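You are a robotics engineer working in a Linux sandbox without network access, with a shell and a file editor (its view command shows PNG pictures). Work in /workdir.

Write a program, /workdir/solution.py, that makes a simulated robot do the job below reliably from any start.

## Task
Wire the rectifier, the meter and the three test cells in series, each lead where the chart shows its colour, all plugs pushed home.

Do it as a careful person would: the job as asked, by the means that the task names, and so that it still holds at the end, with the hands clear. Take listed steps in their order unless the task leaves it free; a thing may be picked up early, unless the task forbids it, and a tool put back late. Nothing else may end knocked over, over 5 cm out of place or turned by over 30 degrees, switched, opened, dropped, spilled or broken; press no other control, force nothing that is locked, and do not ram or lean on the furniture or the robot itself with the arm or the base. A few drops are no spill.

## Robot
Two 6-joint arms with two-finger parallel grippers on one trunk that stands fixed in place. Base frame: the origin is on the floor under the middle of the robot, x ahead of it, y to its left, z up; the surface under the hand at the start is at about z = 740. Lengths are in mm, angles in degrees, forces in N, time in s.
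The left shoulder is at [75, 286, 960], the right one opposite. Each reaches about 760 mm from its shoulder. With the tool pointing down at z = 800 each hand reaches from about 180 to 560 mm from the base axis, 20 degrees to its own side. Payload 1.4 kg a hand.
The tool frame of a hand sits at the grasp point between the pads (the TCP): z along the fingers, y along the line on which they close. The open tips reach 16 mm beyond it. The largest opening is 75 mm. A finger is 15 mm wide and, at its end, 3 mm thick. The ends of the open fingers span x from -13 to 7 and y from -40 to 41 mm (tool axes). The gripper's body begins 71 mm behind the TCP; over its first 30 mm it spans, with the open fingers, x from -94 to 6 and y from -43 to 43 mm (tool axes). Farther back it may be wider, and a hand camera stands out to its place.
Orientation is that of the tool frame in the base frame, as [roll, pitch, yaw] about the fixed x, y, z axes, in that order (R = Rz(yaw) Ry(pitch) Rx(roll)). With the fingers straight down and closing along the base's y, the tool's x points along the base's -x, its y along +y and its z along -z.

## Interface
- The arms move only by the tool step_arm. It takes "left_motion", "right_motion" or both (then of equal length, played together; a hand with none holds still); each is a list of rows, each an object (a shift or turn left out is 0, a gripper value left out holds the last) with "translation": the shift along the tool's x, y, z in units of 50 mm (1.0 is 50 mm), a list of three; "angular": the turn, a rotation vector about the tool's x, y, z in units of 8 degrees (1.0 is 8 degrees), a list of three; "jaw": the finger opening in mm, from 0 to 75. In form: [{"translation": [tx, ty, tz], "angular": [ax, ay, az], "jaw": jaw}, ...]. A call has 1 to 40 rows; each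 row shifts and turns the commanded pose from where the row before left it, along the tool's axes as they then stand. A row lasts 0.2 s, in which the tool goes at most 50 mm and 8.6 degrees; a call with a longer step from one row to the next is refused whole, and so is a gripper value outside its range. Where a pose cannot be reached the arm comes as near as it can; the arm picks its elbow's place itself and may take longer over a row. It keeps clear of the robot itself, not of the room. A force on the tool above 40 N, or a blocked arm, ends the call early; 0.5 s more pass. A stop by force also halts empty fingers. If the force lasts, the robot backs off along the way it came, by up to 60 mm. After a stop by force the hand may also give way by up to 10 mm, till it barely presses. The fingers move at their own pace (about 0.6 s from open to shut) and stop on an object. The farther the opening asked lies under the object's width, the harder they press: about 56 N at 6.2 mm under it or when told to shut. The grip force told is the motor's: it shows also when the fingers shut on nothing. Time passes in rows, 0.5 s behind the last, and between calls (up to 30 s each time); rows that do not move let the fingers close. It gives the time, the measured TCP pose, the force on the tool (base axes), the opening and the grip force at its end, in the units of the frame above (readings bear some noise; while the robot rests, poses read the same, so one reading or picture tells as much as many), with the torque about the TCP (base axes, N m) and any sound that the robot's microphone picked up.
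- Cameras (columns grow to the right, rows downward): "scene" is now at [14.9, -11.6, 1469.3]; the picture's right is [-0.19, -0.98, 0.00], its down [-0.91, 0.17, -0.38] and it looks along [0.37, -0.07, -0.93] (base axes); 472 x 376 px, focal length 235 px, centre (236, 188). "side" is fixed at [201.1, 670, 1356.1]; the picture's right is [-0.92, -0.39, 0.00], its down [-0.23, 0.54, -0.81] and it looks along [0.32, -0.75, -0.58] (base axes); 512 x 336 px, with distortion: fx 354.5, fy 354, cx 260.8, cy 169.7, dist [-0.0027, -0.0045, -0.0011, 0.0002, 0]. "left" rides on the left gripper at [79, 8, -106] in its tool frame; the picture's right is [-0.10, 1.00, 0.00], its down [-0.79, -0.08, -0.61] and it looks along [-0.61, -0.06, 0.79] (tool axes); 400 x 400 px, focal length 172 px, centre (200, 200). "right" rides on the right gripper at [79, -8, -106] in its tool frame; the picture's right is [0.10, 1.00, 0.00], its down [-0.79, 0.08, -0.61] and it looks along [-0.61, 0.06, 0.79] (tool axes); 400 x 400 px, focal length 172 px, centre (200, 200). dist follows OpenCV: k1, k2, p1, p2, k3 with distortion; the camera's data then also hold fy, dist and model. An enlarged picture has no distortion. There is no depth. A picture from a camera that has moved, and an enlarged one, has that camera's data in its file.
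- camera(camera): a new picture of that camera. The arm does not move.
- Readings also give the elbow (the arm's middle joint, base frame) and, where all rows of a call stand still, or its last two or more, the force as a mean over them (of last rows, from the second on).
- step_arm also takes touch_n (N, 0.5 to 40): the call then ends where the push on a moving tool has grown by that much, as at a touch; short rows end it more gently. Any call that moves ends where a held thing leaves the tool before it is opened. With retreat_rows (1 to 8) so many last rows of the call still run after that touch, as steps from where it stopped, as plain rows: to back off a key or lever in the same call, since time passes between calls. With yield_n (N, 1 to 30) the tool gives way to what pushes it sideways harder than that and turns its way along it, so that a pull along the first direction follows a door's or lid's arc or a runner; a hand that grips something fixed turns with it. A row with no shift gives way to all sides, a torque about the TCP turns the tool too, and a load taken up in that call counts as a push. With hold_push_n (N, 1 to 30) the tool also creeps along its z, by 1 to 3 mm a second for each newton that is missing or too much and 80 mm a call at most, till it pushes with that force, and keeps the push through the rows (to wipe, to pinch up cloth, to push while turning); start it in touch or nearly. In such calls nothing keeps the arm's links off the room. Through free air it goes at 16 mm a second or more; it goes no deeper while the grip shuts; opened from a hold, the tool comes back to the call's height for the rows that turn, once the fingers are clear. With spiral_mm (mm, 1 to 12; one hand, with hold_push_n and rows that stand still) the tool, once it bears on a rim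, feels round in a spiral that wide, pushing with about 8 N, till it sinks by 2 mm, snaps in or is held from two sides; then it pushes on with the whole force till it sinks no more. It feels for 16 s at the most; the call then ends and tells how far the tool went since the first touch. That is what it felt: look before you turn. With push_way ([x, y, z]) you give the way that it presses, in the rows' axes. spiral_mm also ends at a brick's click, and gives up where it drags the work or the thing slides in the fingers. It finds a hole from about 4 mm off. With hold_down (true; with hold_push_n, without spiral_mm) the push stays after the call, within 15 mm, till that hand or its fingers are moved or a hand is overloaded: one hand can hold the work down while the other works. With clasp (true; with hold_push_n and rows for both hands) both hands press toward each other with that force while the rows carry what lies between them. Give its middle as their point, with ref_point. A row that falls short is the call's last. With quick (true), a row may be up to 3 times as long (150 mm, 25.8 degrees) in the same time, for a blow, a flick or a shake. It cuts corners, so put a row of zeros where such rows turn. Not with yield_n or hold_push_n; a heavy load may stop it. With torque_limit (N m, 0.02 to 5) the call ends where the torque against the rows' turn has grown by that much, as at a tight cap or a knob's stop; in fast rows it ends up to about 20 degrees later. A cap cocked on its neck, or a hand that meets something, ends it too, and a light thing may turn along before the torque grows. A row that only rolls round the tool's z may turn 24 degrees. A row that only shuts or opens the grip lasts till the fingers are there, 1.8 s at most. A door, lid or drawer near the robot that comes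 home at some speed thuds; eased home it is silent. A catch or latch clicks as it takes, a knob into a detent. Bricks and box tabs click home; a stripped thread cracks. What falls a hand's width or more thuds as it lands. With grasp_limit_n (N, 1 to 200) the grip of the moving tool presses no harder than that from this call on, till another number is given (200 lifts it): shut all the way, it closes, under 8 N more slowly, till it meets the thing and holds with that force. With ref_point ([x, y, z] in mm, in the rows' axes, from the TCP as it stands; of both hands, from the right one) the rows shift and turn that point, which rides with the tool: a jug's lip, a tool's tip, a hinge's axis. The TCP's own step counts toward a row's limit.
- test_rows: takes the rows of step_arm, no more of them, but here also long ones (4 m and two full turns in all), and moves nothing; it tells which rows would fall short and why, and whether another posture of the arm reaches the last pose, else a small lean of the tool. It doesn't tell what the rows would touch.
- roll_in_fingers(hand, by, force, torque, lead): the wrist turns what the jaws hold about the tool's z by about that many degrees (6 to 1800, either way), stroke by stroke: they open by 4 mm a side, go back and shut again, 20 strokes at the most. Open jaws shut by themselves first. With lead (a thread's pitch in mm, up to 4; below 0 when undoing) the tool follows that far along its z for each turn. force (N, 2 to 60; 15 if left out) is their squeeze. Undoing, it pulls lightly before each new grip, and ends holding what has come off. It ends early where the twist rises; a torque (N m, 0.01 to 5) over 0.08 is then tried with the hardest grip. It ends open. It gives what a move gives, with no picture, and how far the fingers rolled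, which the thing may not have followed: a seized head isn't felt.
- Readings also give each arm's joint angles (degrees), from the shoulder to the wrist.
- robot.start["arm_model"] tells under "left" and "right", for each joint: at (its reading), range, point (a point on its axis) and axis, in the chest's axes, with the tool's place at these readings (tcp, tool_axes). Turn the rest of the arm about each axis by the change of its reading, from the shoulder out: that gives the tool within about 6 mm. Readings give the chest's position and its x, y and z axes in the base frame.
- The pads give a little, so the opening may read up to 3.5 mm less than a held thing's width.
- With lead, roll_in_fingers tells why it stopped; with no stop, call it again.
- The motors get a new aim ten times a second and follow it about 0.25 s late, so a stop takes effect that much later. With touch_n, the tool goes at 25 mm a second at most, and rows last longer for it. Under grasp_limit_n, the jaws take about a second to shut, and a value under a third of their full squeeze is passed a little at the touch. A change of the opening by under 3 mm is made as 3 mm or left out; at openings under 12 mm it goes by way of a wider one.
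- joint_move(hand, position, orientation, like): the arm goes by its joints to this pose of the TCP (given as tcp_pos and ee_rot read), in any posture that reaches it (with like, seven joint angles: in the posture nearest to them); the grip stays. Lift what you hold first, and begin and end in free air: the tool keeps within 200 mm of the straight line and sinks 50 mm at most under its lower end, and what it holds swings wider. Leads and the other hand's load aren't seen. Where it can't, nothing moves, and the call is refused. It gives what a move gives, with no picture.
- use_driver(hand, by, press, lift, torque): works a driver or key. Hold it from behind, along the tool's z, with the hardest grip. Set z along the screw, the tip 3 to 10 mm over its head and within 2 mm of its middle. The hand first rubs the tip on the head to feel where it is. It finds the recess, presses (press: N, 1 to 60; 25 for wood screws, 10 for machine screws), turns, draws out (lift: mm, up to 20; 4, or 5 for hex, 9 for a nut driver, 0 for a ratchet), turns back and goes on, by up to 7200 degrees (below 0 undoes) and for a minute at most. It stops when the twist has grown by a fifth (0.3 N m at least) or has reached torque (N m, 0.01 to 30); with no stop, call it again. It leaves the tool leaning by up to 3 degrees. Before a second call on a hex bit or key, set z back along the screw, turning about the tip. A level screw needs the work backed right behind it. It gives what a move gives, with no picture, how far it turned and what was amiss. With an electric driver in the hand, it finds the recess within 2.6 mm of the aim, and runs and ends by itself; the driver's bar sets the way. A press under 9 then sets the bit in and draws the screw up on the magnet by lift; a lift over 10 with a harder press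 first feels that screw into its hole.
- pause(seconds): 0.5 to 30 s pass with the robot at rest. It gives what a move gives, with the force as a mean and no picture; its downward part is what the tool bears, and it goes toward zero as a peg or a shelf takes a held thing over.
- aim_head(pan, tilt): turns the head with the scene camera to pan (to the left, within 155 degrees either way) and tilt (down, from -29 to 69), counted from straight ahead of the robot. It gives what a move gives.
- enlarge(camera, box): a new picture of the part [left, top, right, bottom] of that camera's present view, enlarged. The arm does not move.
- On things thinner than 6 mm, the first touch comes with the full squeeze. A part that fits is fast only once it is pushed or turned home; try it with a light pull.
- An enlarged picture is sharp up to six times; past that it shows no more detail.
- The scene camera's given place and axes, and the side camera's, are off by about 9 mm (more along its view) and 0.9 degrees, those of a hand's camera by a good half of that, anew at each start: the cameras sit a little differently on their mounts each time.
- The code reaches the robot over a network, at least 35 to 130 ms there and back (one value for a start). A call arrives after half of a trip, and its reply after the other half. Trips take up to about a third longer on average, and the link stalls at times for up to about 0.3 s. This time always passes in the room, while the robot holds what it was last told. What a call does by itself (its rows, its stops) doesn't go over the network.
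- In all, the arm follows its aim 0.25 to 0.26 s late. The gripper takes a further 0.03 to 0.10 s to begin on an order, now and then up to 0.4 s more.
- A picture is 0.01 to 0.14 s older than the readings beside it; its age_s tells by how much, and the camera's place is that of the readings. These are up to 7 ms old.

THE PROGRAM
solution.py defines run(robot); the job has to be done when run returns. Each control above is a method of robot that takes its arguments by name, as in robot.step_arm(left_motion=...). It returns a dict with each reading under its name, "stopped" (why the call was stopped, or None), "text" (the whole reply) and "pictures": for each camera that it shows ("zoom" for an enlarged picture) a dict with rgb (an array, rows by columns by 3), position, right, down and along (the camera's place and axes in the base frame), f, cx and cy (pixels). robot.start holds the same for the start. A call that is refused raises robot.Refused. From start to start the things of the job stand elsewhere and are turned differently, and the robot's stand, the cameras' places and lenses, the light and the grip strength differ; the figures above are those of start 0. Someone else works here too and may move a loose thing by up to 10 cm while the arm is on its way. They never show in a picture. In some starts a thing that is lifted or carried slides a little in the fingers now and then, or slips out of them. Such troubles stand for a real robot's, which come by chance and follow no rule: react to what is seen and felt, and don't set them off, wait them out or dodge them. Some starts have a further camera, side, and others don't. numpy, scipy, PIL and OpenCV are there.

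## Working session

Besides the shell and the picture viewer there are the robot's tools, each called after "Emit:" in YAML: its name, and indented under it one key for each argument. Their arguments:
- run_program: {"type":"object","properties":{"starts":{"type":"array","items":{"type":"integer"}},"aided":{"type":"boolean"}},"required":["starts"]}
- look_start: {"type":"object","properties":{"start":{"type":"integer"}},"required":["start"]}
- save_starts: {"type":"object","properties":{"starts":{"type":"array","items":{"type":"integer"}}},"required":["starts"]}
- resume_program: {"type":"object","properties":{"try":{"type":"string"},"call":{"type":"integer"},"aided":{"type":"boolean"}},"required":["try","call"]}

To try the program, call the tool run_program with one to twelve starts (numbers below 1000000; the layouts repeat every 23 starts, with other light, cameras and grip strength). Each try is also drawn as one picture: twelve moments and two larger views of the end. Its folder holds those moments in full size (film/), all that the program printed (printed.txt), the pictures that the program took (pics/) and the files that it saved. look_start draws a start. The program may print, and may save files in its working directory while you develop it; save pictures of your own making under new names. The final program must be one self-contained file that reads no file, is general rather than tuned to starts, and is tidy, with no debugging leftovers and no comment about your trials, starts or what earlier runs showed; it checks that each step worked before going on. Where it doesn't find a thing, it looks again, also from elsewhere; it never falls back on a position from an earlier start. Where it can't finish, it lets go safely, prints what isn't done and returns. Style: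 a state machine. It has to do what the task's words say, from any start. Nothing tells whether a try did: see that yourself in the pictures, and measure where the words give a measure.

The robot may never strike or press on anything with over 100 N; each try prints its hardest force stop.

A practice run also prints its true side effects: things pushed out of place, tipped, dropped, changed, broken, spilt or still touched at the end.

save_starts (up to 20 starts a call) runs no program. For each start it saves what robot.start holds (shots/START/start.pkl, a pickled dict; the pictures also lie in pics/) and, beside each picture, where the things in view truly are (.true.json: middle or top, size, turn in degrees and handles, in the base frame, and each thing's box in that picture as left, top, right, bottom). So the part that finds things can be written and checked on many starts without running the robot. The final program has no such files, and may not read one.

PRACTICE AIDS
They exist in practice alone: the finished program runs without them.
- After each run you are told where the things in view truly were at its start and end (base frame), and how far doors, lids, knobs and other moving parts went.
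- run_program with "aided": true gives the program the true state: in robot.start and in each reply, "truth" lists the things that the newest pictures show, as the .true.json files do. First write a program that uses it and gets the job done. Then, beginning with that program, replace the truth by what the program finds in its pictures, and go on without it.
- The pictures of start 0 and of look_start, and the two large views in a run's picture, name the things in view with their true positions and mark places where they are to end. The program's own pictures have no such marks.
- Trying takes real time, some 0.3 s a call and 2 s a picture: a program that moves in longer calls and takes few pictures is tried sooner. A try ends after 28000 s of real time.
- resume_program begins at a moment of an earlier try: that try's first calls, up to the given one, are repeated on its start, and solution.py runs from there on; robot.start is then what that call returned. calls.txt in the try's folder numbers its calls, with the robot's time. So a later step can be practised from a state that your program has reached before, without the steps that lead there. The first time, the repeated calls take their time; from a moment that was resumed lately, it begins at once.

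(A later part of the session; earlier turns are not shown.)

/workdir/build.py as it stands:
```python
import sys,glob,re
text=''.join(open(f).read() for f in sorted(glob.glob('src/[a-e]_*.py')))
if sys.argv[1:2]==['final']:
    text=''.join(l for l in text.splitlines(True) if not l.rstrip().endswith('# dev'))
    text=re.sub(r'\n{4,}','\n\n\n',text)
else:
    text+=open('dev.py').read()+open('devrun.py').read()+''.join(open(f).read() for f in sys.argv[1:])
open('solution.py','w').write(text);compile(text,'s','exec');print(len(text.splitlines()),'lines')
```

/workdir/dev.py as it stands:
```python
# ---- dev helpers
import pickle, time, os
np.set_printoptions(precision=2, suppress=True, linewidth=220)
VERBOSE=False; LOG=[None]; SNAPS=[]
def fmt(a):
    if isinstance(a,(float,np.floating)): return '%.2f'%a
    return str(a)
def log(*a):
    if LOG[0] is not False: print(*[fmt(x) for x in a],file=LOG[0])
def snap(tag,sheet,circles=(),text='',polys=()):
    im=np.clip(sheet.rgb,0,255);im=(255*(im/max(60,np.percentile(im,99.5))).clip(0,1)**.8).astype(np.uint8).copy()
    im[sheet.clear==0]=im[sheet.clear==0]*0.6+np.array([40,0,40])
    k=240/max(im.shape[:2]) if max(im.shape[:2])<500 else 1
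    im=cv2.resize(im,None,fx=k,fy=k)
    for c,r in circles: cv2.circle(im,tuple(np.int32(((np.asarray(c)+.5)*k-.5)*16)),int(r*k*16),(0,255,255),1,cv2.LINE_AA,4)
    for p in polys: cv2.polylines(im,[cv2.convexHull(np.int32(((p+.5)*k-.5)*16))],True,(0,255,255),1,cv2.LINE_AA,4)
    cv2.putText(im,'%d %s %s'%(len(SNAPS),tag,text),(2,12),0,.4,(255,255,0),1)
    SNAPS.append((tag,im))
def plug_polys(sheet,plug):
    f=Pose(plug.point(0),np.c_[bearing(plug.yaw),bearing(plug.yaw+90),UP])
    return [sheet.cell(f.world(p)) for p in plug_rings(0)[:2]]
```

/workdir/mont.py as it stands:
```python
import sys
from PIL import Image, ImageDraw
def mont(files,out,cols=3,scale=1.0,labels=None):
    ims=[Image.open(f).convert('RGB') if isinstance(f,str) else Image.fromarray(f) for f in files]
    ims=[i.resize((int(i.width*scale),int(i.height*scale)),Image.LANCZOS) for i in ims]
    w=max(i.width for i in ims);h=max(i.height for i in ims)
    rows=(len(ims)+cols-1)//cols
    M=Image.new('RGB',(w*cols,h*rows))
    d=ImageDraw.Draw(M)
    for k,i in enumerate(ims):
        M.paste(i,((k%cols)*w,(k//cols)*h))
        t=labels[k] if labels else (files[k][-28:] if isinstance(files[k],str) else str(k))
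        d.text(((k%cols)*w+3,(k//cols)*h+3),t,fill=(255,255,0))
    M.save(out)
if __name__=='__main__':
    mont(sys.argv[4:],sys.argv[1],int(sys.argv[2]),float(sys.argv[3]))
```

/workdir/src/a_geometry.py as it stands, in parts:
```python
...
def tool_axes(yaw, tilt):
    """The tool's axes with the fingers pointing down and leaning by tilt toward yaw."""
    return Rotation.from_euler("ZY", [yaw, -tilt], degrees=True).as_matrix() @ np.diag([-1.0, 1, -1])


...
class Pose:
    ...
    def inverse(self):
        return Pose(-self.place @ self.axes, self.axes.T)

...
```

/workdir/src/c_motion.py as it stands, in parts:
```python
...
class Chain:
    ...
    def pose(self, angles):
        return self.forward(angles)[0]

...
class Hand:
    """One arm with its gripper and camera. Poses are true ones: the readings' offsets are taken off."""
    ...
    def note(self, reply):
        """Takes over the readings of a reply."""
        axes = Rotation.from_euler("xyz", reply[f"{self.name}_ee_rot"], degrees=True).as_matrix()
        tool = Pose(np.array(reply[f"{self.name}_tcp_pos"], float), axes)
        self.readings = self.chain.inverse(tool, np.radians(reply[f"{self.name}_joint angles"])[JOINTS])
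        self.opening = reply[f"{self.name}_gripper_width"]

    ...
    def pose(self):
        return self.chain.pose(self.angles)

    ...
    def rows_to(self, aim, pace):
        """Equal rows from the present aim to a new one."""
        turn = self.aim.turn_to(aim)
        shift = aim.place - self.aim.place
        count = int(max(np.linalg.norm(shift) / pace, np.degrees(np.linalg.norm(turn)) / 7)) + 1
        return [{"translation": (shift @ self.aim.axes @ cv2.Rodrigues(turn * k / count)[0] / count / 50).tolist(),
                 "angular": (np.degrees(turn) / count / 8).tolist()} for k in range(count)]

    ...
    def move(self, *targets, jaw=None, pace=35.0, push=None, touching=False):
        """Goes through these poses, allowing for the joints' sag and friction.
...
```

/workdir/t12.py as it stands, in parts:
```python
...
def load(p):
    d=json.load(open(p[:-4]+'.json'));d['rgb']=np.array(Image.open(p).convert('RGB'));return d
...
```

Emit:
run_program:
  starts: [0,3,9,1]
  aided: true

```text
start 0: the program ran to its end; ended at 1175 s after 963 calls; force stops 3, the hardest at 40 N; side effects: none; picture: runs/016_start0/film.png
truly, at the start (base frame, mm): red lead middle [322.0, 43.0, 743.0]; red plug middle [408.0, 66.0, 746.0], turned -101.0 degrees; red plug middle [392.0, -12.0, 746.0], turned -101.0 degrees; yellow lead middle [328.0, 192.0, 743.0]; yellow plug middle [413.0, 220.0, 746.0], turned -98.0 degrees; yellow plug middle [401.0, 141.0, 746.0], turned -98.0 degrees; green lead middle [252.0, -296.0, 743.0]; green plug middle [310.0, -228.0, 746.0], turned -66.0 degrees; green plug middle [342.0, -301.0, 746.0], turned -66.0 degrees; blue lead middle [344.0, -92.0, 743.0]; blue plug middle [426.0, -57.0, 746.0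], turned -94.0 degrees; blue plug middle [422.0, -137.0, 746.0], turned -94.0 degrees; black lead middle [200.0, -76.0, 633.0]; black plug middle [313.0, -400.0, 746.0], turned -117.0 degrees; black plug middle [301.0, 259.0, 746.0], turned -56.0 degrees
truly, at the end (base frame, mm): red lead middle [322.0, 43.0, 743.0]; red plug middle [408.0, 66.0, 746.0], turned -101.0 degrees; red plug middle [392.0, -12.0, 746.0], turned -101.0 degrees; yellow lead middle [328.0, 192.0, 743.0]; yellow plug middle [413.0, 220.0, 746.0], turned -98.0 degrees; yellow plug middle [401.0, 141.0, 746.0], turned -98.0 degrees; green lead middle [329.0, -157.0, 743.0]; green plug middle [406.0, -116.0, 746.0], turned -90.0 degrees; green plug middle [412.0, -194.0, 746.0], turned -90.0 degrees; blue lead middle [340.0, -307.0, 743.0]; blue plug middle [410.0, -252.0, 746.0], turned -85.0 degrees; blue plug middle [427.0, -358.0, 746.0], turned -100.0 degrees; black lead middle [200.0, -76.0, 633.0]; black plug middle [313.0, -400.0, 746.0], turned -117.0 degrees; black plug middle [301.0, 259.0, 746.0], turned -56.0 degrees
Not plugged in: rectifier -, rectifier +, meter IN, meter OUT, cell A +, cell A -, cell B +, cell B -, cell C +, cell C -

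start 3: the program ran to its end; ended at 198 s after 181 calls; force stops 0; side effects: none; picture: runs/016_start3/film.png
truly, at the start (base frame, mm): red lead middle [379.0, 87.0, 744.0]; red plug middle [467.0, 110.0, 746.0], turned -102.0 degrees; red plug middle [449.0, 31.0, 746.0], turned -102.0 degrees; yellow lead middle [392.0, 104.0, 743.0]; yellow plug middle [471.0, 146.0, 746.0], turned -89.0 degrees; yellow plug middle [473.0, 66.0, 746.0], turned -88.0 degrees; green lead middle [317.0, -331.0, 743.0]; green plug middle [385.0, -273.0, 746.0], turned -76.0 degrees; green plug middle [404.0, -351.0, 746.0], turned -76.0 degrees; blue lead middle [375.0, -173.0, 743.0]; blue plug middle [460.0, -142.0, 746.0], turned -97.0 degrees; blue plug middle [450.0, -222.0, 746.0], turned -97.0 degrees; black lead middle [243.0, -67.0, 634.0]; black plug middle [376.0, -386.0, 746.0], turned -104.0 degrees; black plug middle [324.0, 283.0, 746.0], turned -61.0 degrees
truly, at the end (base frame, mm): red lead middle [379.0, 87.0, 744.0]; red plug middle [467.0, 110.0, 746.0], turned -102.0 degrees; red plug middle [449.0, 31.0, 746.0], turned -102.0 degrees; yellow lead middle [392.0, 104.0, 743.0]; yellow plug middle [471.0, 146.0, 746.0], turned -89.0 degrees; yellow plug middle [473.0, 67.0, 746.0], turned -87.0 degrees; green lead middle [317.0, -331.0, 743.0]; green plug middle [385.0, -273.0, 746.0], turned -76.0 degrees; green plug middle [404.0, -351.0, 746.0], turned -76.0 degrees; blue lead middle [375.0, -173.0, 743.0]; blue plug middle [460.0, -142.0, 746.0], turned -97.0 degrees; blue plug middle [450.0, -222.0, 746.0], turned -97.0 degrees; black lead middle [243.0, -67.0, 634.0]; black plug middle [376.0, -386.0, 746.0], turned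 -104.0 degrees; black plug middle [324.0, 283.0, 746.0], turned -61.0 degrees
Not plugged in: rectifier -, rectifier +, meter IN, meter OUT, cell A +, cell A -, cell B +, cell B -, cell C +, cell C -

start 9: the program ran to its end; ended at 710 s after 522 calls; force stops 1, the hardest at 40 N; side effects: none; picture: runs/016_start9/film.png
truly, at the start (base frame, mm): red lead middle [419.0, 21.0, 743.0]; red plug middle [500.0, 54.0, 746.0], turned -92.0 degrees; red plug middle [498.0, -26.0, 746.0], turned -92.0 degrees; yellow lead middle [396.0, 284.0, 743.0]; yellow plug middle [485.0, 295.0, 746.0], turned -110.0 degrees; yellow plug middle [458.0, 219.0, 746.0], turned -110.0 degrees; green lead middle [391.0, -215.0, 743.0]; green plug middle [474.0, -184.0, 746.0], turned -97.0 degrees; green plug middle [465.0, -264.0, 746.0], turned -97.0 degrees; blue lead middle [314.0, -72.0, 743.0]; blue plug middle [379.0, -15.0, 746.0], turned -79.0 degrees; blue plug middle [404.0, -90.0, 746.0], turned -76.0 degrees; black lead middle [278.0, -7.0, 714.0]; black plug middle [478.0, -337.0, 746.0], turned -85.0 degrees; black plug middle [378.0, 367.0, 746.0], turned -72.0 degrees
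truly, at the end (base frame, mm): red lead middle [419.0, 21.0, 743.0]; red plug middle [500.0, 54.0, 746.0], turned -92.0 degrees; red plug middle [498.0, -26.0, 746.0], turned -92.0 degrees; yellow lead middle [396.0, 284.0, 743.0]; yellow plug middle [485.0, 295.0, 746.0], turned -110.0 degrees; yellow plug middle [458.0, 219.0, 746.0], turned -110.0 degrees; green lead middle [375.0, -109.0, 743.0]; green plug middle [458.0, -69.0, 746.0], turned -88.0 degrees; green plug middle [451.0, -150.0, 746.0], turned -89.0 degrees; blue lead middle [374.0, -251.0, 743.0]; blue plug middle [456.0, -210.0, 746.0], turned -88.0 degrees; blue plug middle [453.0, -290.0, 746.0], turned -88.0 degrees; black lead middle [278.0, -7.0, 714.0]; black plug middle [478.0, -337.0, 746.0], turned -85.0 degrees; black plug middle [378.0, 367.0, 746.0], turned -72.0 degrees
Not plugged in: rectifier -, rectifier +, meter IN, meter OUT, cell A +, cell A -, cell B +, cell B -, cell C +, cell C -

start 1: the program ran to its end; ended at 188 s after 151 calls; force stops 0; side effects: tc green lead b is still touched; picture: runs/016_start1/film.png
truly, at the start (base frame, mm): red lead middle [348.0, 6.0, 743.0]; red plug middle [438.0, 2.0, 746.0], turned -119.0 degrees; red plug middle [399.0, -68.0, 746.0], turned -119.0 degrees; yellow lead middle [351.0, 142.0, 743.0]; yellow plug middle [440.0, 152.0, 746.0], turned -110.0 degrees; yellow plug middle [412.0, 76.0, 746.0], turned -110.0 degrees; green lead middle [271.0, -402.0, 743.0]; green plug middle [322.0, -329.0, 746.0], turned -61.0 degrees; green plug middle [361.0, -399.0, 746.0], turned -62.0 degrees; blue lead middle [307.0, -232.0, 743.0]; blue plug middle [389.0, -196.0, 746.0], turned -93.0 degrees; blue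 plug middle [385.0, -276.0, 746.0], turned -93.0 degrees; black lead middle [185.0, -68.0, 620.0]; black plug middle [253.0, -425.0, 746.0], turned -131.0 degrees; black plug middle [291.0, 266.0, 746.0], turned -61.0 degrees
truly, at the end (base frame, mm): red lead middle [348.0, 6.0, 743.0]; red plug middle [438.0, 2.0, 746.0], turned -119.0 degrees; red plug middle [399.0, -68.0, 746.0], turned -119.0 degrees; yellow lead middle [351.0, 142.0, 743.0]; yellow plug middle [440.0, 152.0, 746.0], turned -110.0 degrees; yellow plug middle [412.0, 76.0, 746.0], turned -110.0 degrees; green lead middle [355.0, -223.0, 747.0]; green plug middle [417.0, -158.0, 746.0], turned -70.0 degrees; green plug middle [445.0, -252.0, 774.0], turned -91.0 degrees; blue lead middle [315.0, -505.0, 743.0]; blue plug middle [400.0, -473.0, 746.0], turned -94.0 degrees; blue plug middle [389.0, -550.0, 746.0], turned -93.0 degrees; black lead middle [192.0, -67.0, 631.0]; black plug middle [318.0, -361.0, 746.0], turned -100.0 degrees; black plug middle [291.0, 266.0, 746.0], turned -61.0 degrees
Not plugged in: rectifier -, rectifier +, meter IN, meter OUT, cell A +, cell A -, cell B +, cell B -, cell C +, cell C -
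```

```bash
cd /workdir && grep -h TEXT runs/016_*/log.txt | cut -c1-420 | head -4; grep -h TROUBLE runs/016_*/log.txt | cut -c1-170 | uniq -c; grep -v '^  move' runs/016_start9/log.txt | sed -n '/^plan right green/,$p' | head -64 | cut -c1-200
```

```text
TEXT time: 2.8 / left_tcp_pos: [298.3, 301.1, 930.7] / left_ee_rot: [179.6, 0.3, -179.7] / left_ft_force: [-0.7, -0.6, 0.5] / left_ft_torque: [0.04, 0.01, 0.02] / left_gripper_width: 75.0 / left_finger_force: 0.1 / left_joint angles: [-0.1, 3.1, 0.0, 112.7, 63.9, 90.4, 0.3] / left_elbow: [94.0, 300.0, 1223.8] / right_tcp_pos: [306.5, -132.3, 999.9] / right_ee_rot: [179.4, 0.3, -179.9] / right_ft_force: [-0.6, -0.6, 0
TEXT time: 2.8 / left_tcp_pos: [300.1, 301.0, 930.0] / left_ee_rot: [179.6, 0.3, 179.8] / left_ft_force: [-1.2, 0.8, -0.7] / left_ft_torque: [0.04, -0.04, 0.0] / left_gripper_width: 75.1 / left_finger_force: 0.1 / left_joint angles: [0.1, 3.5, 0.0, 112.3, 63.9, 90.4, -0.1] / left_elbow: [96.0, 300.0, 1222.9] / right_tcp_pos: [324.4, -229.0, 999.7] / right_ee_rot: [179.4, 0.9, 179.9] / right_ft_force: [-0.3, 0.5, -0.3
TEXT time: 2.2 / left_tcp_pos: [300.3, 299.3, 931.2] / left_ee_rot: [-179.9, 0.4, 179.8] / left_ft_force: [1.0, -0.1, 0.6] / left_ft_torque: [-0.02, 0.01, -0.01] / left_gripper_width: 75.0 / left_finger_force: 0.0 / left_joint angles: [0.1, 3.4, 0.0, 112.2, 64.0, 89.9, -0.1] / left_elbow: [95.9, 300.0, 1224.0] / right_tcp_pos: [289.0, -160.8, 1000.1] / right_ee_rot: [-179.8, -1.2, -179.8] / right_ft_force: [-0.7, -0.
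TEXT time: 2.4 / left_tcp_pos: [299.5, 299.7, 928.3] / left_ee_rot: [179.9, -0.1, -179.8] / left_ft_force: [-0.1, 0.3, -0.6] / left_ft_torque: [-0.02, 0.0, 0.0] / left_gripper_width: 75.0 / left_finger_force: 0.1 / left_joint angles: [0.1, 3.8, 0.0, 112.5, 63.7, 90.1, 0.3] / left_elbow: [98.0, 300.1, 1222.9] / right_tcp_pos: [263.9, -82.1, 1000.0] / right_ee_rot: [179.2, 1.1, -180.0] / right_ft_force: [-0.1, 0.2, 0.3
      1 TROUBLE INSERT the socket cell B + is not to be seen
      1 TROUBLE INSERT the green plug sits badly in the fingers
      1 TROUBLE PICK the right arm stopped: stopped in row 3 (right hand): the force on the tool passed its limit at 40 N (the readings are from after the stop); the commanded po
      1 TROUBLE INSERT the socket cell B - is not to be seen
      2 TROUBLE PICK the right arm stopped: stopped in row 4 (right hand): the force on the tool passed its limit at 40 N (the readings are from after the stop); the commanded po
      1 TROUBLE INSERT the blue plug does not go into cell B -
      1 TROUBLE INSERT the blue plug sits badly in the fingers
      1 TROUBLE INSERT the blue plug does not go into cell B -
      1 TROUBLE INSERT the green plug sits badly in the fingers
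      8 TROUBLE RECOVER 75.1 is not a number from 0 to 75
      1 TROUBLE FINISH 75.1 is not a number from 0 to 75
      1 TROUBLE CARRY the right arm cannot reach [ 469.   66. 1070.]
      8 TROUBLE RECOVER the right arm did not get to [ 260. -557. 1000.]
      1 TROUBLE FINISH the right arm did not get to [ 260. -557. 1000.]
      3 TROUBLE INSERT the green plug sits badly in the fingers
      1 TROUBLE INSERT the blue plug sits badly in the fingers
      1 TROUBLE PICK the right arm stopped: stopped in row 4 (right hand): the force on the tool passed its limit at 40 N (the readings are from after the stop); the commanded po
      1 TROUBLE INSERT the green plug sits badly in the fingers
      3 TROUBLE INSERT the blue plug sits badly in the fingers
plan right green [598. -83.] -9 -> 485.00 6 rest -1 cost 0.00 tilt 38.00 skew 0 jaw 30.00
== PICK real 173 sim 144 snap 26
 refind shift [-2.41 -1.02  0.  ] yaw 1.50 score 0.66 | true-est [17.3 10.6 -0.8] dyaw 0 tilt 90 estpitch 0
 refind shift [-1.39 -1.5   0.  ] yaw 0.00 score 0.64 | true-est [18.9 11.9 -0.8] dyaw 0 tilt 90 estpitch 0
 touch 5 above target [ 3.14 -1.08  3.69] floor 739.79
 refind shift [ 0.2  -0.27  0.  ] yaw 0.00 score 0.57 | true-est [18.7 12.2  0.5] dyaw 0 tilt 90 estpitch 0
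 off -3.13 0.33
 grip Grip(colour='green', tip=array([-24.36,   0.  ,  35.06]), tilt=np.float64(39.11981876843372), roll=0.0) 9.80
== CARRY real 183 sim 162 snap 29
== INSERT real 201 sim 173 snap 29
 fit_grip [3.42 0.65 2.54] tilt 39.12 52.62 roll 30 score 0.25 | true-est [14.  11.7 -3.9] dyaw 1 tilt 90 estpitch -14
TROUBLE INSERT the green plug sits badly in the fingers
== RECOVER real 211 sim 178 snap 30
== SURVEY real 229 sim 191 snap 30
bench seated {} ('red', [361, -50], -3, 0.77) ('red', [281, -49], -3, 0.76) ('yellow', [114, -90], -21, 0.73) ('yellow', [39, -63], -21, 0.73) ('green', [401, -94], 3, 0.7) ('green', [485, -96], 0, 0.
== PLAN real 237 sim 191 snap 31
plan right green [401. -94.] 3 -> 405.00 5 rest 1 cost 0.00 tilt 38.00 skew 0 jaw 30.00
== PICK real 244 sim 191 snap 31
 refind shift [ 4.72 -1.63  0.  ] yaw 0.00 score 0.71 | true-est [ 5.2 10.7 -0.1] dyaw 2 tilt 90 estpitch 0
 refind shift [-1.98  0.29  0.  ] yaw 0.00 score 0.69 | true-est [ 7.2 10.5 -0.1] dyaw 2 tilt 90 estpitch 0
 touch 5 above target [0.79 1.52 5.66] floor 741.10
 refind shift [-4.8   1.24  0.  ] yaw 0.00 score 0.60 | true-est [12.1  9.5 -0.8] dyaw 2 tilt 90 estpitch 0
 off -6.36 0.61
 touch 5 above target [-0.38  0.52  5.01] floor 741.12
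 refind shift [0.02 0.41 0.  ] yaw 0.00 score 0.61 | true-est [12.1  9.1 -0.8] dyaw 2 tilt 90 estpitch 0
 off 0.12 -0.03
 grip Grip(colour='green', tip=array([-28.72,   0.  ,  37.32]), tilt=np.float64(38.089053212929194), roll=0.0) 9.80
== CARRY real 273 sim 217 snap 35
== INSERT real 304 sim 228 snap 35
 fit_grip [3.23 0.79 2.42] tilt 38.09 51.59 roll 30 score 0.28 | true-est [11.8  9.8 -4.3] dyaw 1 tilt 90 estpitch -13
 hole [0.01 0.41 1.15] tip [-18.26   2.6  -15.11] | true-est [11.8  9.8 -4.3] dyaw 1 tilt 90 estpitch -13
 hole [-0.04 -1.56 -0.54] tip [-7.9  -0.34  0.78] | true-est [12.2 12.2 -3.9] dyaw 2 tilt 103 estpitch 0
 hole [-0.03 -1.16  0.62] tip [-8.48  0.71  0.19] | true-est [11.8 12.9 -4.1] dyaw 2 tilt 103 estpitch -1
 hole [-0.03 -1.04 -0.64] tip [-6.36 -0.98  1.13] | true-est [11.7 12.5 -4.2] dyaw 2 tilt 104 estpitch 0
 approach -2 [-3.55 -0.44 -2.57]
 approach 1 [-0.71 -1.97 -2.25]
 approach 4 [ 1.45 -1.92 -2.35]
 push 2 [ 1.92 -2.02 -1.8 ] [-0.06 -0.34  0.03] 9.80 None 
 push 4 [ 2.45 -3.03 -1.42] [-0.42 -0.44  0.18] 9.80 None 
 check [0.06 2.35 2.2 ] | true-est [10.9 14.3 -4.5] dyaw 2 tilt 103 estpitch -0
 push 6 [ 3.19 -3.42 -0.92] [-0.37 -0.24  0.08] 9.80 None 
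 push 8 [ 3.58 -3.97 -0.39] [-0.59 -0.24  0.13] 9.80 None 
 push 10 [ 4.15 -4.52 -0.2 ] [-1.06 -0.03  0.37] 9.80 None 
 fit_grip [ 0.16 -0.    0.13] tilt 51.59 52.34 roll 30 score 0.26 | true-est [12.7  9.7 -3.9] dyaw 1 tilt 103 estpitch -1
TROUBLE INSERT the green plug sits badly in the fingers
== RECOVER real 404 sim 267 snap 42
== SURVEY real 429 sim 280 snap 42
bench seated {} ('red', [361, -50], -3, 0.77) ('red', [281, -49], -3, 0.75) ('yellow', [114, -90], -21, 0.73) ('yellow', [39, -63], -21, 0.72) ('green', [493, -87], -6, 0.71) ('green', [405, -94], 0, 
== PLAN real 437 sim 280 snap 43
plan right green [405. -94.] 0 -> 405.00 5 rest 1 cost 0.00 tilt 38.00 skew 0 jaw 30.00
== PICK real 443 sim 280 snap 43
 refind shift [ 1.59 -0.32  0.  ] yaw 0.00 score 0.69 | true-est [ 9.   9.7 -0.5] dyaw 1 tilt 90 estpitch 0
 refind shift [ 0.79 -1.15  0.  ] yaw 0.00 score 0.69 | true-est [ 8.2 10.9 -0.5] dyaw 1 tilt 90 estpitch 0
 touch 5 above target [ 0.71 -0.69  5.59] floor 741.37
 refind shift [-3.67  0.08  0.  ] yaw 0.00 score 0.59 | true-est [11.8 10.8 -1.1] dyaw 1 tilt 90 estpitch 0
 off -4.32 0.58
 grip Grip(colour='green', tip=array([-25.31,  -0.  ,  33.91]), tilt=np.float64(38.14791429613184), roll=0.0) 9.80
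== CARRY real 462 sim 300 snap 46
== INSERT real 492 sim 311 snap 46
 fit_grip [3.33 0.59 2.54] tilt 38.15 51.65 roll 30 score 0.28 | true-est [11.8 12.1 -4. ] dyaw 2 tilt 91 estpitch -13
 hole [-0.05 -1.76  1.11] tip [-18.25   1.15 -15.4 ] | true-est [11.8 12.1 -4. ] dyaw 2 tilt 91 estpitch -13
 hole [-0.03 -1.08 -0.44] tip [-9.05 -1.47 -0.96] | true-est [12.4 12.5 -4.3] dyaw 2 tilt 104 estpitch -0
 approach -2 [-2.36  0.26  0.94]
 approach 1 [ 1.25 -0.72  1.22]
```

```bash
cd /workdir && python3 mont.py v/a.png 7 1 $(ls runs/016_start9/s0[2-4]?_{grip,hole}.jpg | sort | head -14); grep -n enlarge runs/016_start9/calls.txt | sed -n 36,44p; ls runs/016_start9/pics | grep png | sed -n 40,52p
```

```text
102:102 118.7 s enlarge
114:114 144.2 s enlarge
115:115 144.4 s enlarge
116:116 144.5 s enlarge
120:120 154.0 s enlarge
122:122 155.7 s enlarge
126:126 159.2 s enlarge
136:136 178.1 s enlarge
145:145 191.3 s enlarge
115_zoom.png
119_zoom.png
135_zoom.png
136_zoom.png
137_zoom.png
142_zoom.png
144_zoom.png
148_zoom.png
160_zoom.png
170_zoom.png
171_zoom.png
172_zoom.png
178_zoom.png
```

View /workdir/v/a.png

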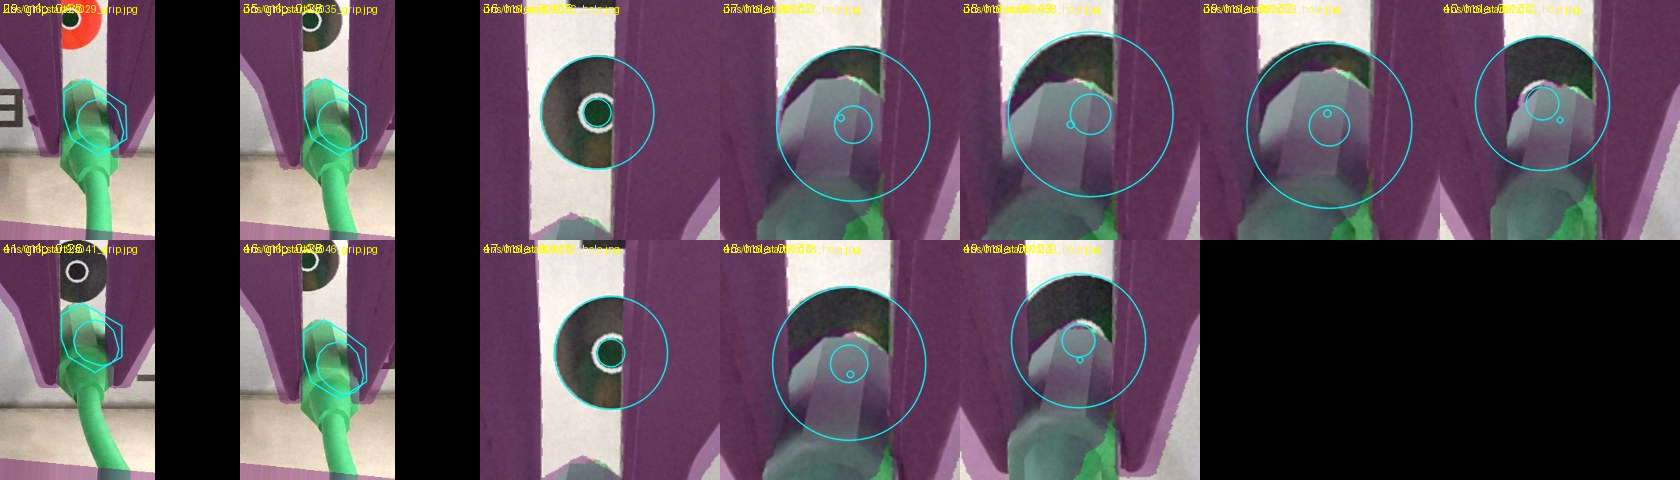

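```bash
cd /workdir && python3 - <<'EOF'
import json,glob,numpy as np
from mont import mont
from PIL import Image
out=[]
for r in ('016_start9','016_start0'):
    fs=[]
    for f in sorted(glob.glob(f'runs/{r}/pics/*zoom.json')):
        d=json.load(open(f));p=d['position']
        if 795<p[2]<830 and d['f']>700 and abs(d['along'][2])<.4 and p[0]>(340 if r[-1]=='9' else 280): fs.append((f[:-5]+'.png',round(d['f']),round(p[2])))
    print(len(fs),[(f[0][-12:-9],f[1],f[2]) for f in fs[:30]])
    out.append(fs)
sel=[out[0][0],out[0][2],out[0][3],out[0][-1],out[1][0],out[1][1],out[1][4],out[1][8]]
mont([(255*(np.array(Image.open(f[0]).convert('RGB'))[::-1,::-1]/255)**.7).astype(np.uint8) for f in sel],'v/a.png',4,1,[f[0][5:] for f in sel])
EOF
```

```text
15 [('160', 971, 814), ('202', 985, 816), ('207', 1029, 796), ('210', 1029, 796), ('217', 1029, 796), ('223', 1029, 797), ('271', 958, 816), ('278', 1029, 795), ('284', 1029, 796), ('338', 985, 816), ('393', 985, 814), ('425', 985, 816), ('490', 985, 814), ('513', 1045, 795), ('561', 958, 813)]
27 [('160', 932, 812), ('167', 1029, 798), ('173', 1029, 797), ('199', 1029, 795), ('201', 1029, 795), ('256', 932, 812), ('309', 932, 811), ('312', 1029, 796), ('515', 907, 811), ('526', 1029, 795), ('559', 1029, 796), ('565', 1029, 796), ('571', 1029, 796), ('576', 1029, 797), ('665', 1029, 798), ('670', 1029, 797), ('735', 895, 812), ('737', 1029, 796), ('797', 919, 810), ('803', 1029, 795), ('834', 1029, 796), ('853', 1029, 798), ('939', 1029, 797), ('942', 1029, 798), ('948', 1029, 798), ('954', 1029, 800), ('979', 1029, 796)]
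```

View /workdir/v/a.png

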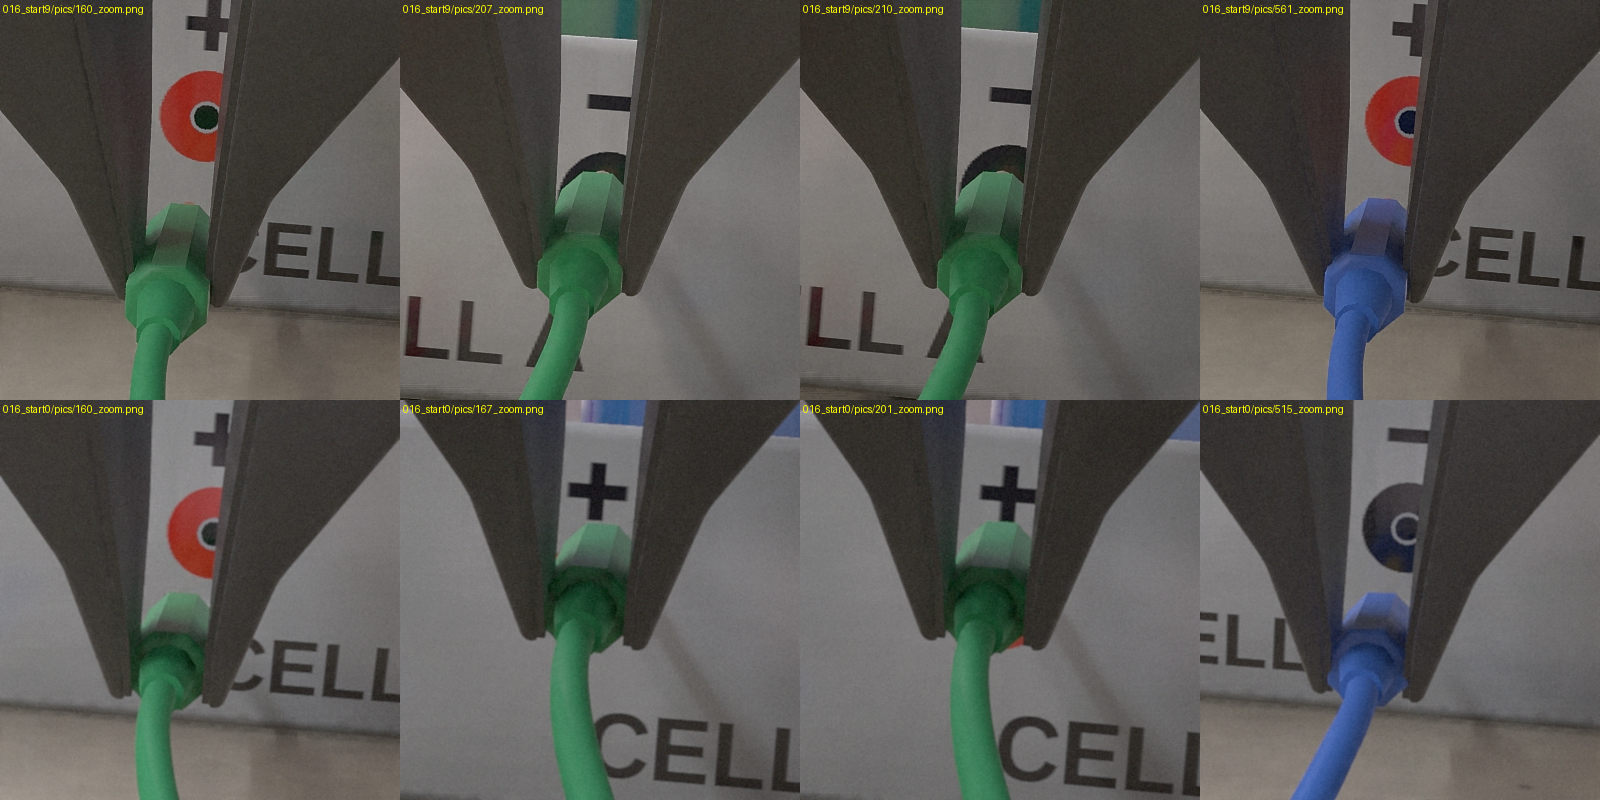

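```bash
cd /workdir; grep -B7 -A1 'force on the tool' runs/016_start9/log.txt | cut -c1-210 | head -12;  grep -B5 '!!.*force on the tool' runs/016_start0/log.txt | cut -c1-210 | head -20; grep -A28 'fit_grip' runs/016_start9/log.txt | grep -A22 -m1 'hole .0.01' | cut -c1-170
```

```text
  move right [433.53 -79.11 778.45] err [0.83 0.12 1.72] [-0.08  0.27 -0.21] sag [ 0.49  0.14 -0.46  1.19 -0.73  0.1 ] w 29.80
 refind shift [0.17 2.23 0.  ] yaw 0.00 score 0.72 | true-est [5.  8.9 0.2] dyaw 2 tilt 90 estpitch 0
  move right [433.7  -76.88 770.45] err [1.81 1.15 2.31] [0.21 0.47 0.04] sag [ 0.49  0.35 -0.46  1.15 -0.94 -0.12] w 29.80
  move right [433.7  -76.88 770.45] err [-2.03 -1.42 -2.  ] [-0.14 -0.65  0.27] sag [ 0.47  0.55 -0.37  1.4  -1.09  0.09] w 29.80
  move right [433.7  -76.88 770.45] err [1.31 0.74 0.21] [-0.03  0.59 -0.32] sag [ 0.47  0.41 -0.37  0.9  -0.74  0.18] w 29.80
  move right [433.7  -76.88 770.45] err [-0.59 -1.3  -1.04] [ 0.11 -0.35  0.2 ] sag [ 0.32  0.34 -0.77  1.61 -1.12 -0.05] w 29.80
  move right [433.7  -76.88 770.45] err [1.38 1.   1.12] [-0.17  0.28 -0.04] sag [ 0.54  0.34 -0.87  1.54 -0.73  0.25] w 29.80
  !! right [] stopped in row 4 (right hand): the force on the tool passed its limit at 40 N (the readings are from after the stop); the commanded pose is now the measured one
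  move right [433.7  -76.88 751.45] err [ 1.58 -0.09  7.05] [ 0.04  0.68 -0.24] sag [ 0.41  0.34 -0.51  1.48 -1.09  0.15] w 29.80
TROUBLE PICK the right arm stopped: stopped in row 4 (right hand): the force on the tool passed its limit at 40 N (the readings are from after the stop); the commanded pose is now the measured one
== RECOVER real 737 sim 435 snap 59
  move right [ 380.37 -121.05  826.3 ] err [4.26 2.06 1.09] [-0.74  0.07  0.36] sag [ 0.14  0.59 -1.21  0.98  1.03 -0.35] w 49.80
 refind shift [-0.22 -1.67  0.  ] yaw 1.50 score 0.62 | true-est [ 7.6  7.  -0.3] dyaw 0 tilt 89 estpitch 0
  move right [ 380.1  -122.96  778.91] err [ 0.83 -0.99  0.13] [ 0.05  0.04 -0.39] sag [-0.26 -0.38  0.49 -0.17 -0.05 -0.35] w 29.80
 refind shift [-0.47 -1.4   0.  ] yaw 0.00 score 0.60 | true-est [ 8.1  8.4 -0.3] dyaw 0 tilt 89 estpitch 0
  move right [ 379.63 -124.36  770.91] err [-0.34  1.08 -0.18] [ 0.03 -0.18  0.06] sag [ 0.03 -0.33  0.39  0.03  0.14 -0.46] w 29.80
  !! right [] stopped in row 3 (right hand): the force on the tool passed its limit at 40 N (the readings are from after the stop); the commanded pose is now the measured one
--
 refind shift [-3.02 -1.57  0.  ] yaw 0.00 score 0.44 | true-est [14.9 10.3  0.4] dyaw 0 tilt 90 estpitch 0
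 off -4.66 -0.80
  move right [ 383.5  -203.51  769.87] err [ 1.33 -0.98  1.25] [ 0.24  0.19 -0.19] sag [-0.2   0.17  0.01  1.72 -1.01  0.16] w 29.80
  move right [ 378.84 -204.31  770.17] err [ 0.53 -0.57  1.56] [ 0.22  0.09 -0.22] sag [-0.2   0.17  0.01  1.72 -1.01  0.16] w 29.80
  move right [ 378.84 -204.31  770.17] err [0.89 1.05 0.02] [ 0.24 -0.01 -0.07] sag [ 0.09  0.57 -0.05  1.59 -0.65  0.22] w 29.80
  !! right [] stopped in row 4 (right hand): the force on the tool passed its limit at 40 N (the readings are from after the stop); the commanded pose is now the measured one
--
 touch 5 above target [ 1.54 -0.44  4.1 ] floor 739.75
 refind shift [-4.02 -0.48  0.  ] yaw 0.00 score 0.71 | true-est [17.5 10.4  0.6] dyaw 0 tilt 90 estpitch 0
 off -5.55 -0.23
  move right [ 394.83 -359.88  769.53] err [2.03 0.28 0.23] [-0.05  0.04 -0.07] sag [-0.11  0.24 -0.23 -0.1  -0.21  0.04] w 29.80
  move right [ 389.28 -359.52  770.05] err [-0.03 -0.39  0.13] [ 0.04 -0.1   0.14] sag [-0.11  0.24 -0.23 -0.1  -0.21  0.04] w 29.80
  !! right [] stopped in row 4 (right hand): the force on the tool passed its limit at 40 N (the readings are from after the stop); the commanded pose is now the measured one
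 hole [0.01 0.41 1.15] tip [-18.26   2.6  -15.11] | true-est [11.8  9.8 -4.3] dyaw 1 tilt 90 estpitch -13
  move right [474.72 -81.   785.87] err [-1.75  1.94 -1.28] [-0.06 -0.16  0.15] sag [ 0.39 -0.15 -0.09  0.2   0.04  0.03] w 9.80
  move right [474.72 -81.   785.87] err [ 0.89 -0.44  0.74] [ 0.55 -0.09 -0.1 ] sag [-0.   -0.34  0.03 -0.07 -0.22 -0.22] w 9.80
  move right [474.72 -81.   785.87] err [-0.01 -0.72  0.79] [-0.5   0.15  0.04] sag [ 0.35 -0.15 -0.14  0.2   0.57  0.04] w 9.80
  move right [474.72 -81.   785.87] err [ 0.06 -0.65  0.29] [ 0.06  0.14 -0.13] sag [ 0.22 -0.08 -0.04 -0.1  -0.04 -0.06] w 9.80
 hole [-0.04 -1.56 -0.54] tip [-7.9  -0.34  0.78] | true-est [12.2 12.2 -3.9] dyaw 2 tilt 103 estpitch 0
  move right [474.67 -82.56 785.33] err [0.39 0.43 0.7 ] [ 0.08  0.24 -0.18] sag [ 0.31 -0.08 -0.31  0.26  0.02 -0.06] w 9.80
  move right [474.67 -82.56 785.33] err [-0.49  0.16  0.18] [ 0.06 -0.5   0.44] sag [ 0.29 -0.03 -0.58  0.88  0.02 -0.13] w 9.80
 hole [-0.03 -1.16  0.62] tip [-8.48  0.71  0.19] | true-est [11.8 12.9 -4.1] dyaw 2 tilt 103 estpitch -1
  move right [474.64 -83.72 785.95] err [ 1.19 -0.49  0.3 ] [-0.16  0.14 -0.37] sag [ 0.29 -0.03 -0.23 -0.05  0.46  0.16] w 9.80
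  move right [474.64 -83.72 785.95] err [-2.28  0.82 -1.11] [ 0.1  -0.09  0.36] sag [ 0.4  -0.03 -0.11  0.01  0.34 -0.16] w 9.80
  move right [474.64 -83.72 785.95] err [ 0.14 -0.87 -0.36] [-0.11  0.03 -0.21] sag [ 0.13 -0.03 -0.42  0.03  0.27 -0.04] w 9.80
  move right [474.64 -83.72 785.95] err [1.32 1.48 1.87] [0.08 0.22 0.14] sag [ 0.22 -0.03 -0.53  0.17  0.27 -0.19] w 9.80
  move right [474.64 -83.72 785.95] err [ 1.7  -0.94  0.63] [-0.03  0.34 -0.42] sag [ 0.11 -0.03 -0.17 -0.01  0.27 -0.01] w 9.80
 hole [-0.03 -1.04 -0.64] tip [-6.36 -0.98  1.13] | true-est [11.7 12.5 -4.2] dyaw 2 tilt 104 estpitch 0
  move right [474.62 -84.76 785.3 ] err [-3.22 -1.7  -2.45] [-0.18 -0.41  0.6 ] sag [ 0.33 -0.03 -0.26  0.51  0.27 -0.1 ] w 9.80
  move right [474.62 -84.76 785.3 ] err [3.37 2.24 3.41] [ 0.17  0.44 -0.4 ] sag [ 0.23 -0.02 -0.84  0.45  0.27  0.19] w 9.80
  move right [474.62 -84.76 785.3 ] err [0.92 1.78 1.16] [ 0.23  0.34 -0.3 ] sag [ 0.23 -0.02 -0.19 -0.28  0.27  0.04] w 9.80
  move right [474.62 -84.76 785.3 ] err [-1.56 -2.4  -1.38] [-0.32 -0.39  0.08] sag [-0.03 -0.02 -0.12  0.06  0.27 -0.13] w 9.80
  move right [474.62 -84.76 785.3 ] err [3.81 3.06 3.71] [ 0.27  0.84 -0.36] sag [ 0.1  -0.02 -0.44 -0.29  0.27 -0.2 ] w 9.80
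  move right [480.62 -84.91 785.3 ] err [-1.5  -0.76 -2.13] [ 0.26 -0.54  0.21] sag [ 0.   -0.02  0.06  0.18 -0.29 -0.2 ] w 9.80
 approach -2 [-3.55 -0.44 -2.57]
  move right [483.61 -84.99 785.3 ] err [-1.67 -1.86 -1.81] [-0.21 -0.53  0.14] sag [ 0.   -0.02  0.06  0.18 -0.29 -0.2 ] w 9.80
```

```bash
cd /workdir && cat > x_fric.py <<'EOF'

def run(robot):
    LOG[0]=False
    rng=np.random.default_rng(1);out=[]
    H=[Hand(robot,n) for n in('left','right')]
    for h in H:
        h.move(Pose(np.array([400.,200*h.side,900]),tool_axes(0,38)),jaw=20)
    base=[h.chain.inverse(h.aim,h.readings) for h in H]
    dq=np.zeros(6);seq=[]
    for k in range(3): seq.append((dq.copy(),1))
    for s in(1,-1,1):
        for k in range(12): dq=dq+s*np.radians(.15);seq.append((dq.copy(),1))
    for k in range(3): seq.append((dq.copy(),1))
    for n in(1,5):
      for k in range(24):
        dq=rng.uniform(-1,1,6)*np.radians(1.);seq.append((dq.copy(),n))
    for dq,n in seq:
        kw={}
        for h,b in zip(H,base):
            aim=h.chain.pose(b+dq);r=h.rows_to(aim,50)[0];h.aim=aim
            kw[h.name+'_motion']=[{k:[x/n for x in v] for k,v in r.items()}]*n+[{'translation':[0,0,0]}]
        rep=robot.step_arm(**kw)
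        for h in H: h.note(rep)
        out.append((n,np.degrees(dq),[np.degrees(h.readings-b) for h,b in zip(H,base)]))
    pickle.dump(out,open('fric.pkl','wb'));print(list(rep['pictures']))
EOF
python3 build.py x_fric.py
```

```text
1462 lines
```

Emit:
run_program:
  starts: [9,0,3]

```text
start 9: the program ran to its end; ended at 118 s after 92 calls; force stops 0; side effects: none; picture: runs/017_start9/film.png
truly, at the start (base frame, mm): red lead middle [419.0, 21.0, 743.0]; red plug middle [500.0, 54.0, 746.0], turned -92.0 degrees; red plug middle [498.0, -26.0, 746.0], turned -92.0 degrees; yellow lead middle [396.0, 284.0, 743.0]; yellow plug middle [485.0, 295.0, 746.0], turned -110.0 degrees; yellow plug middle [458.0, 219.0, 746.0], turned -110.0 degrees; green lead middle [391.0, -215.0, 743.0]; green plug middle [474.0, -184.0, 746.0], turned -97.0 degrees; green plug middle [465.0, -264.0, 746.0], turned -97.0 degrees; blue lead middle [314.0, -72.0, 743.0]; blue plug middle [379.0, -15.0, 746.0], turned -79.0 degrees; blue plug middle [404.0, -90.0, 746.0], turned -76.0 degrees; black lead middle [278.0, -7.0, 714.0]; black plug middle [478.0, -337.0, 746.0], turned -85.0 degrees; black plug middle [378.0, 367.0, 746.0], turned -72.0 degrees
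truly, at the end (base frame, mm): red lead middle [419.0, 21.0, 743.0]; red plug middle [500.0, 54.0, 746.0], turned -92.0 degrees; red plug middle [498.0, -26.0, 746.0], turned -92.0 degrees; yellow lead middle [396.0, 284.0, 743.0]; yellow plug middle [485.0, 295.0, 746.0], turned -110.0 degrees; yellow plug middle [458.0, 219.0, 746.0], turned -110.0 degrees; green lead middle [391.0, -215.0, 743.0]; green plug middle [474.0, -184.0, 746.0], turned -97.0 degrees; green plug middle [465.0, -264.0, 746.0], turned -97.0 degrees; blue lead middle [314.0, -72.0, 743.0]; blue plug middle [379.0, -15.0, 746.0], turned -79.0 degrees; blue plug middle [404.0, -90.0, 746.0], turned -76.0 degrees; black lead middle [278.0, -7.0, 714.0]; black plug middle [478.0, -337.0, 746.0], turned -85.0 degrees; black plug middle [378.0, 367.0, 746.0], turned -72.0 degrees
[]

start 0: the program ran to its end; ended at 114 s after 92 calls; force stops 0; side effects: none; picture: runs/017_start0/film.png
truly, at the start (base frame, mm): red lead middle [322.0, 43.0, 743.0]; red plug middle [408.0, 66.0, 746.0], turned -101.0 degrees; red plug middle [392.0, -12.0, 746.0], turned -101.0 degrees; yellow lead middle [328.0, 192.0, 743.0]; yellow plug middle [413.0, 220.0, 746.0], turned -98.0 degrees; yellow plug middle [401.0, 141.0, 746.0], turned -98.0 degrees; green lead middle [252.0, -296.0, 743.0]; green plug middle [310.0, -228.0, 746.0], turned -66.0 degrees; green plug middle [342.0, -301.0, 746.0], turned -66.0 degrees; blue lead middle [344.0, -92.0, 743.0]; blue plug middle [426.0, -57.0, 746.0], turned -94.0 degrees; blue plug middle [422.0, -137.0, 746.0], turned -94.0 degrees; black lead middle [200.0, -76.0, 633.0]; black plug middle [313.0, -400.0, 746.0], turned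 -117.0 degrees; black plug middle [301.0, 259.0, 746.0], turned -56.0 degrees
truly, at the end (base frame, mm): red lead middle [322.0, 43.0, 743.0]; red plug middle [408.0, 66.0, 746.0], turned -101.0 degrees; red plug middle [392.0, -12.0, 746.0], turned -101.0 degrees; yellow lead middle [328.0, 192.0, 743.0]; yellow plug middle [413.0, 220.0, 746.0], turned -98.0 degrees; yellow plug middle [401.0, 141.0, 746.0], turned -98.0 degrees; green lead middle [252.0, -296.0, 743.0]; green plug middle [310.0, -228.0, 746.0], turned -66.0 degrees; green plug middle [342.0, -301.0, 746.0], turned -66.0 degrees; blue lead middle [344.0, -92.0, 743.0]; blue plug middle [426.0, -57.0, 746.0], turned -94.0 degrees; blue plug middle [422.0, -137.0, 746.0], turned -94.0 degrees; black lead middle [200.0, -76.0, 633.0]; black plug middle [313.0, -400.0, 746.0], turned -117.0 degrees; black plug middle [301.0, 259.0, 746.0], turned -56.0 degrees
[]

start 3: the program ran to its end; ended at 111 s after 92 calls; force stops 0; side effects: none; picture: runs/017_start3/film.png
truly, at the start (base frame, mm): red lead middle [379.0, 87.0, 744.0]; red plug middle [467.0, 110.0, 746.0], turned -102.0 degrees; red plug middle [449.0, 31.0, 746.0], turned -102.0 degrees; yellow lead middle [392.0, 104.0, 743.0]; yellow plug middle [471.0, 146.0, 746.0], turned -89.0 degrees; yellow plug middle [473.0, 66.0, 746.0], turned -88.0 degrees; green lead middle [317.0, -331.0, 743.0]; green plug middle [385.0, -273.0, 746.0], turned -76.0 degrees; green plug middle [404.0, -351.0, 746.0], turned -76.0 degrees; blue lead middle [375.0, -173.0, 743.0]; blue plug middle [460.0, -142.0, 746.0], turned -97.0 degrees; blue plug middle [450.0, -222.0, 746.0], turned -97.0 degrees; black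 lead middle [243.0, -67.0, 634.0]; black plug middle [376.0, -386.0, 746.0], turned -104.0 degrees; black plug middle [324.0, 283.0, 746.0], turned -61.0 degrees
truly, at the end (base frame, mm): red lead middle [379.0, 87.0, 744.0]; red plug middle [467.0, 110.0, 746.0], turned -102.0 degrees; red plug middle [449.0, 31.0, 746.0], turned -102.0 degrees; yellow lead middle [392.0, 104.0, 743.0]; yellow plug middle [471.0, 146.0, 746.0], turned -89.0 degrees; yellow plug middle [473.0, 66.0, 746.0], turned -88.0 degrees; green lead middle [317.0, -331.0, 743.0]; green plug middle [385.0, -273.0, 746.0], turned -76.0 degrees; green plug middle [404.0, -351.0, 746.0], turned -76.0 degrees; blue lead middle [375.0, -173.0, 743.0]; blue plug middle [460.0, -142.0, 746.0], turned -97.0 degrees; blue plug middle [450.0, -222.0, 746.0], turned -97.0 degrees; black lead middle [243.0, -67.0, 634.0]; black plug middle [376.0, -386.0, 746.0], turned -104.0 degrees; black plug middle [324.0, 283.0, 746.0], turned -61.0 degrees
[]
```

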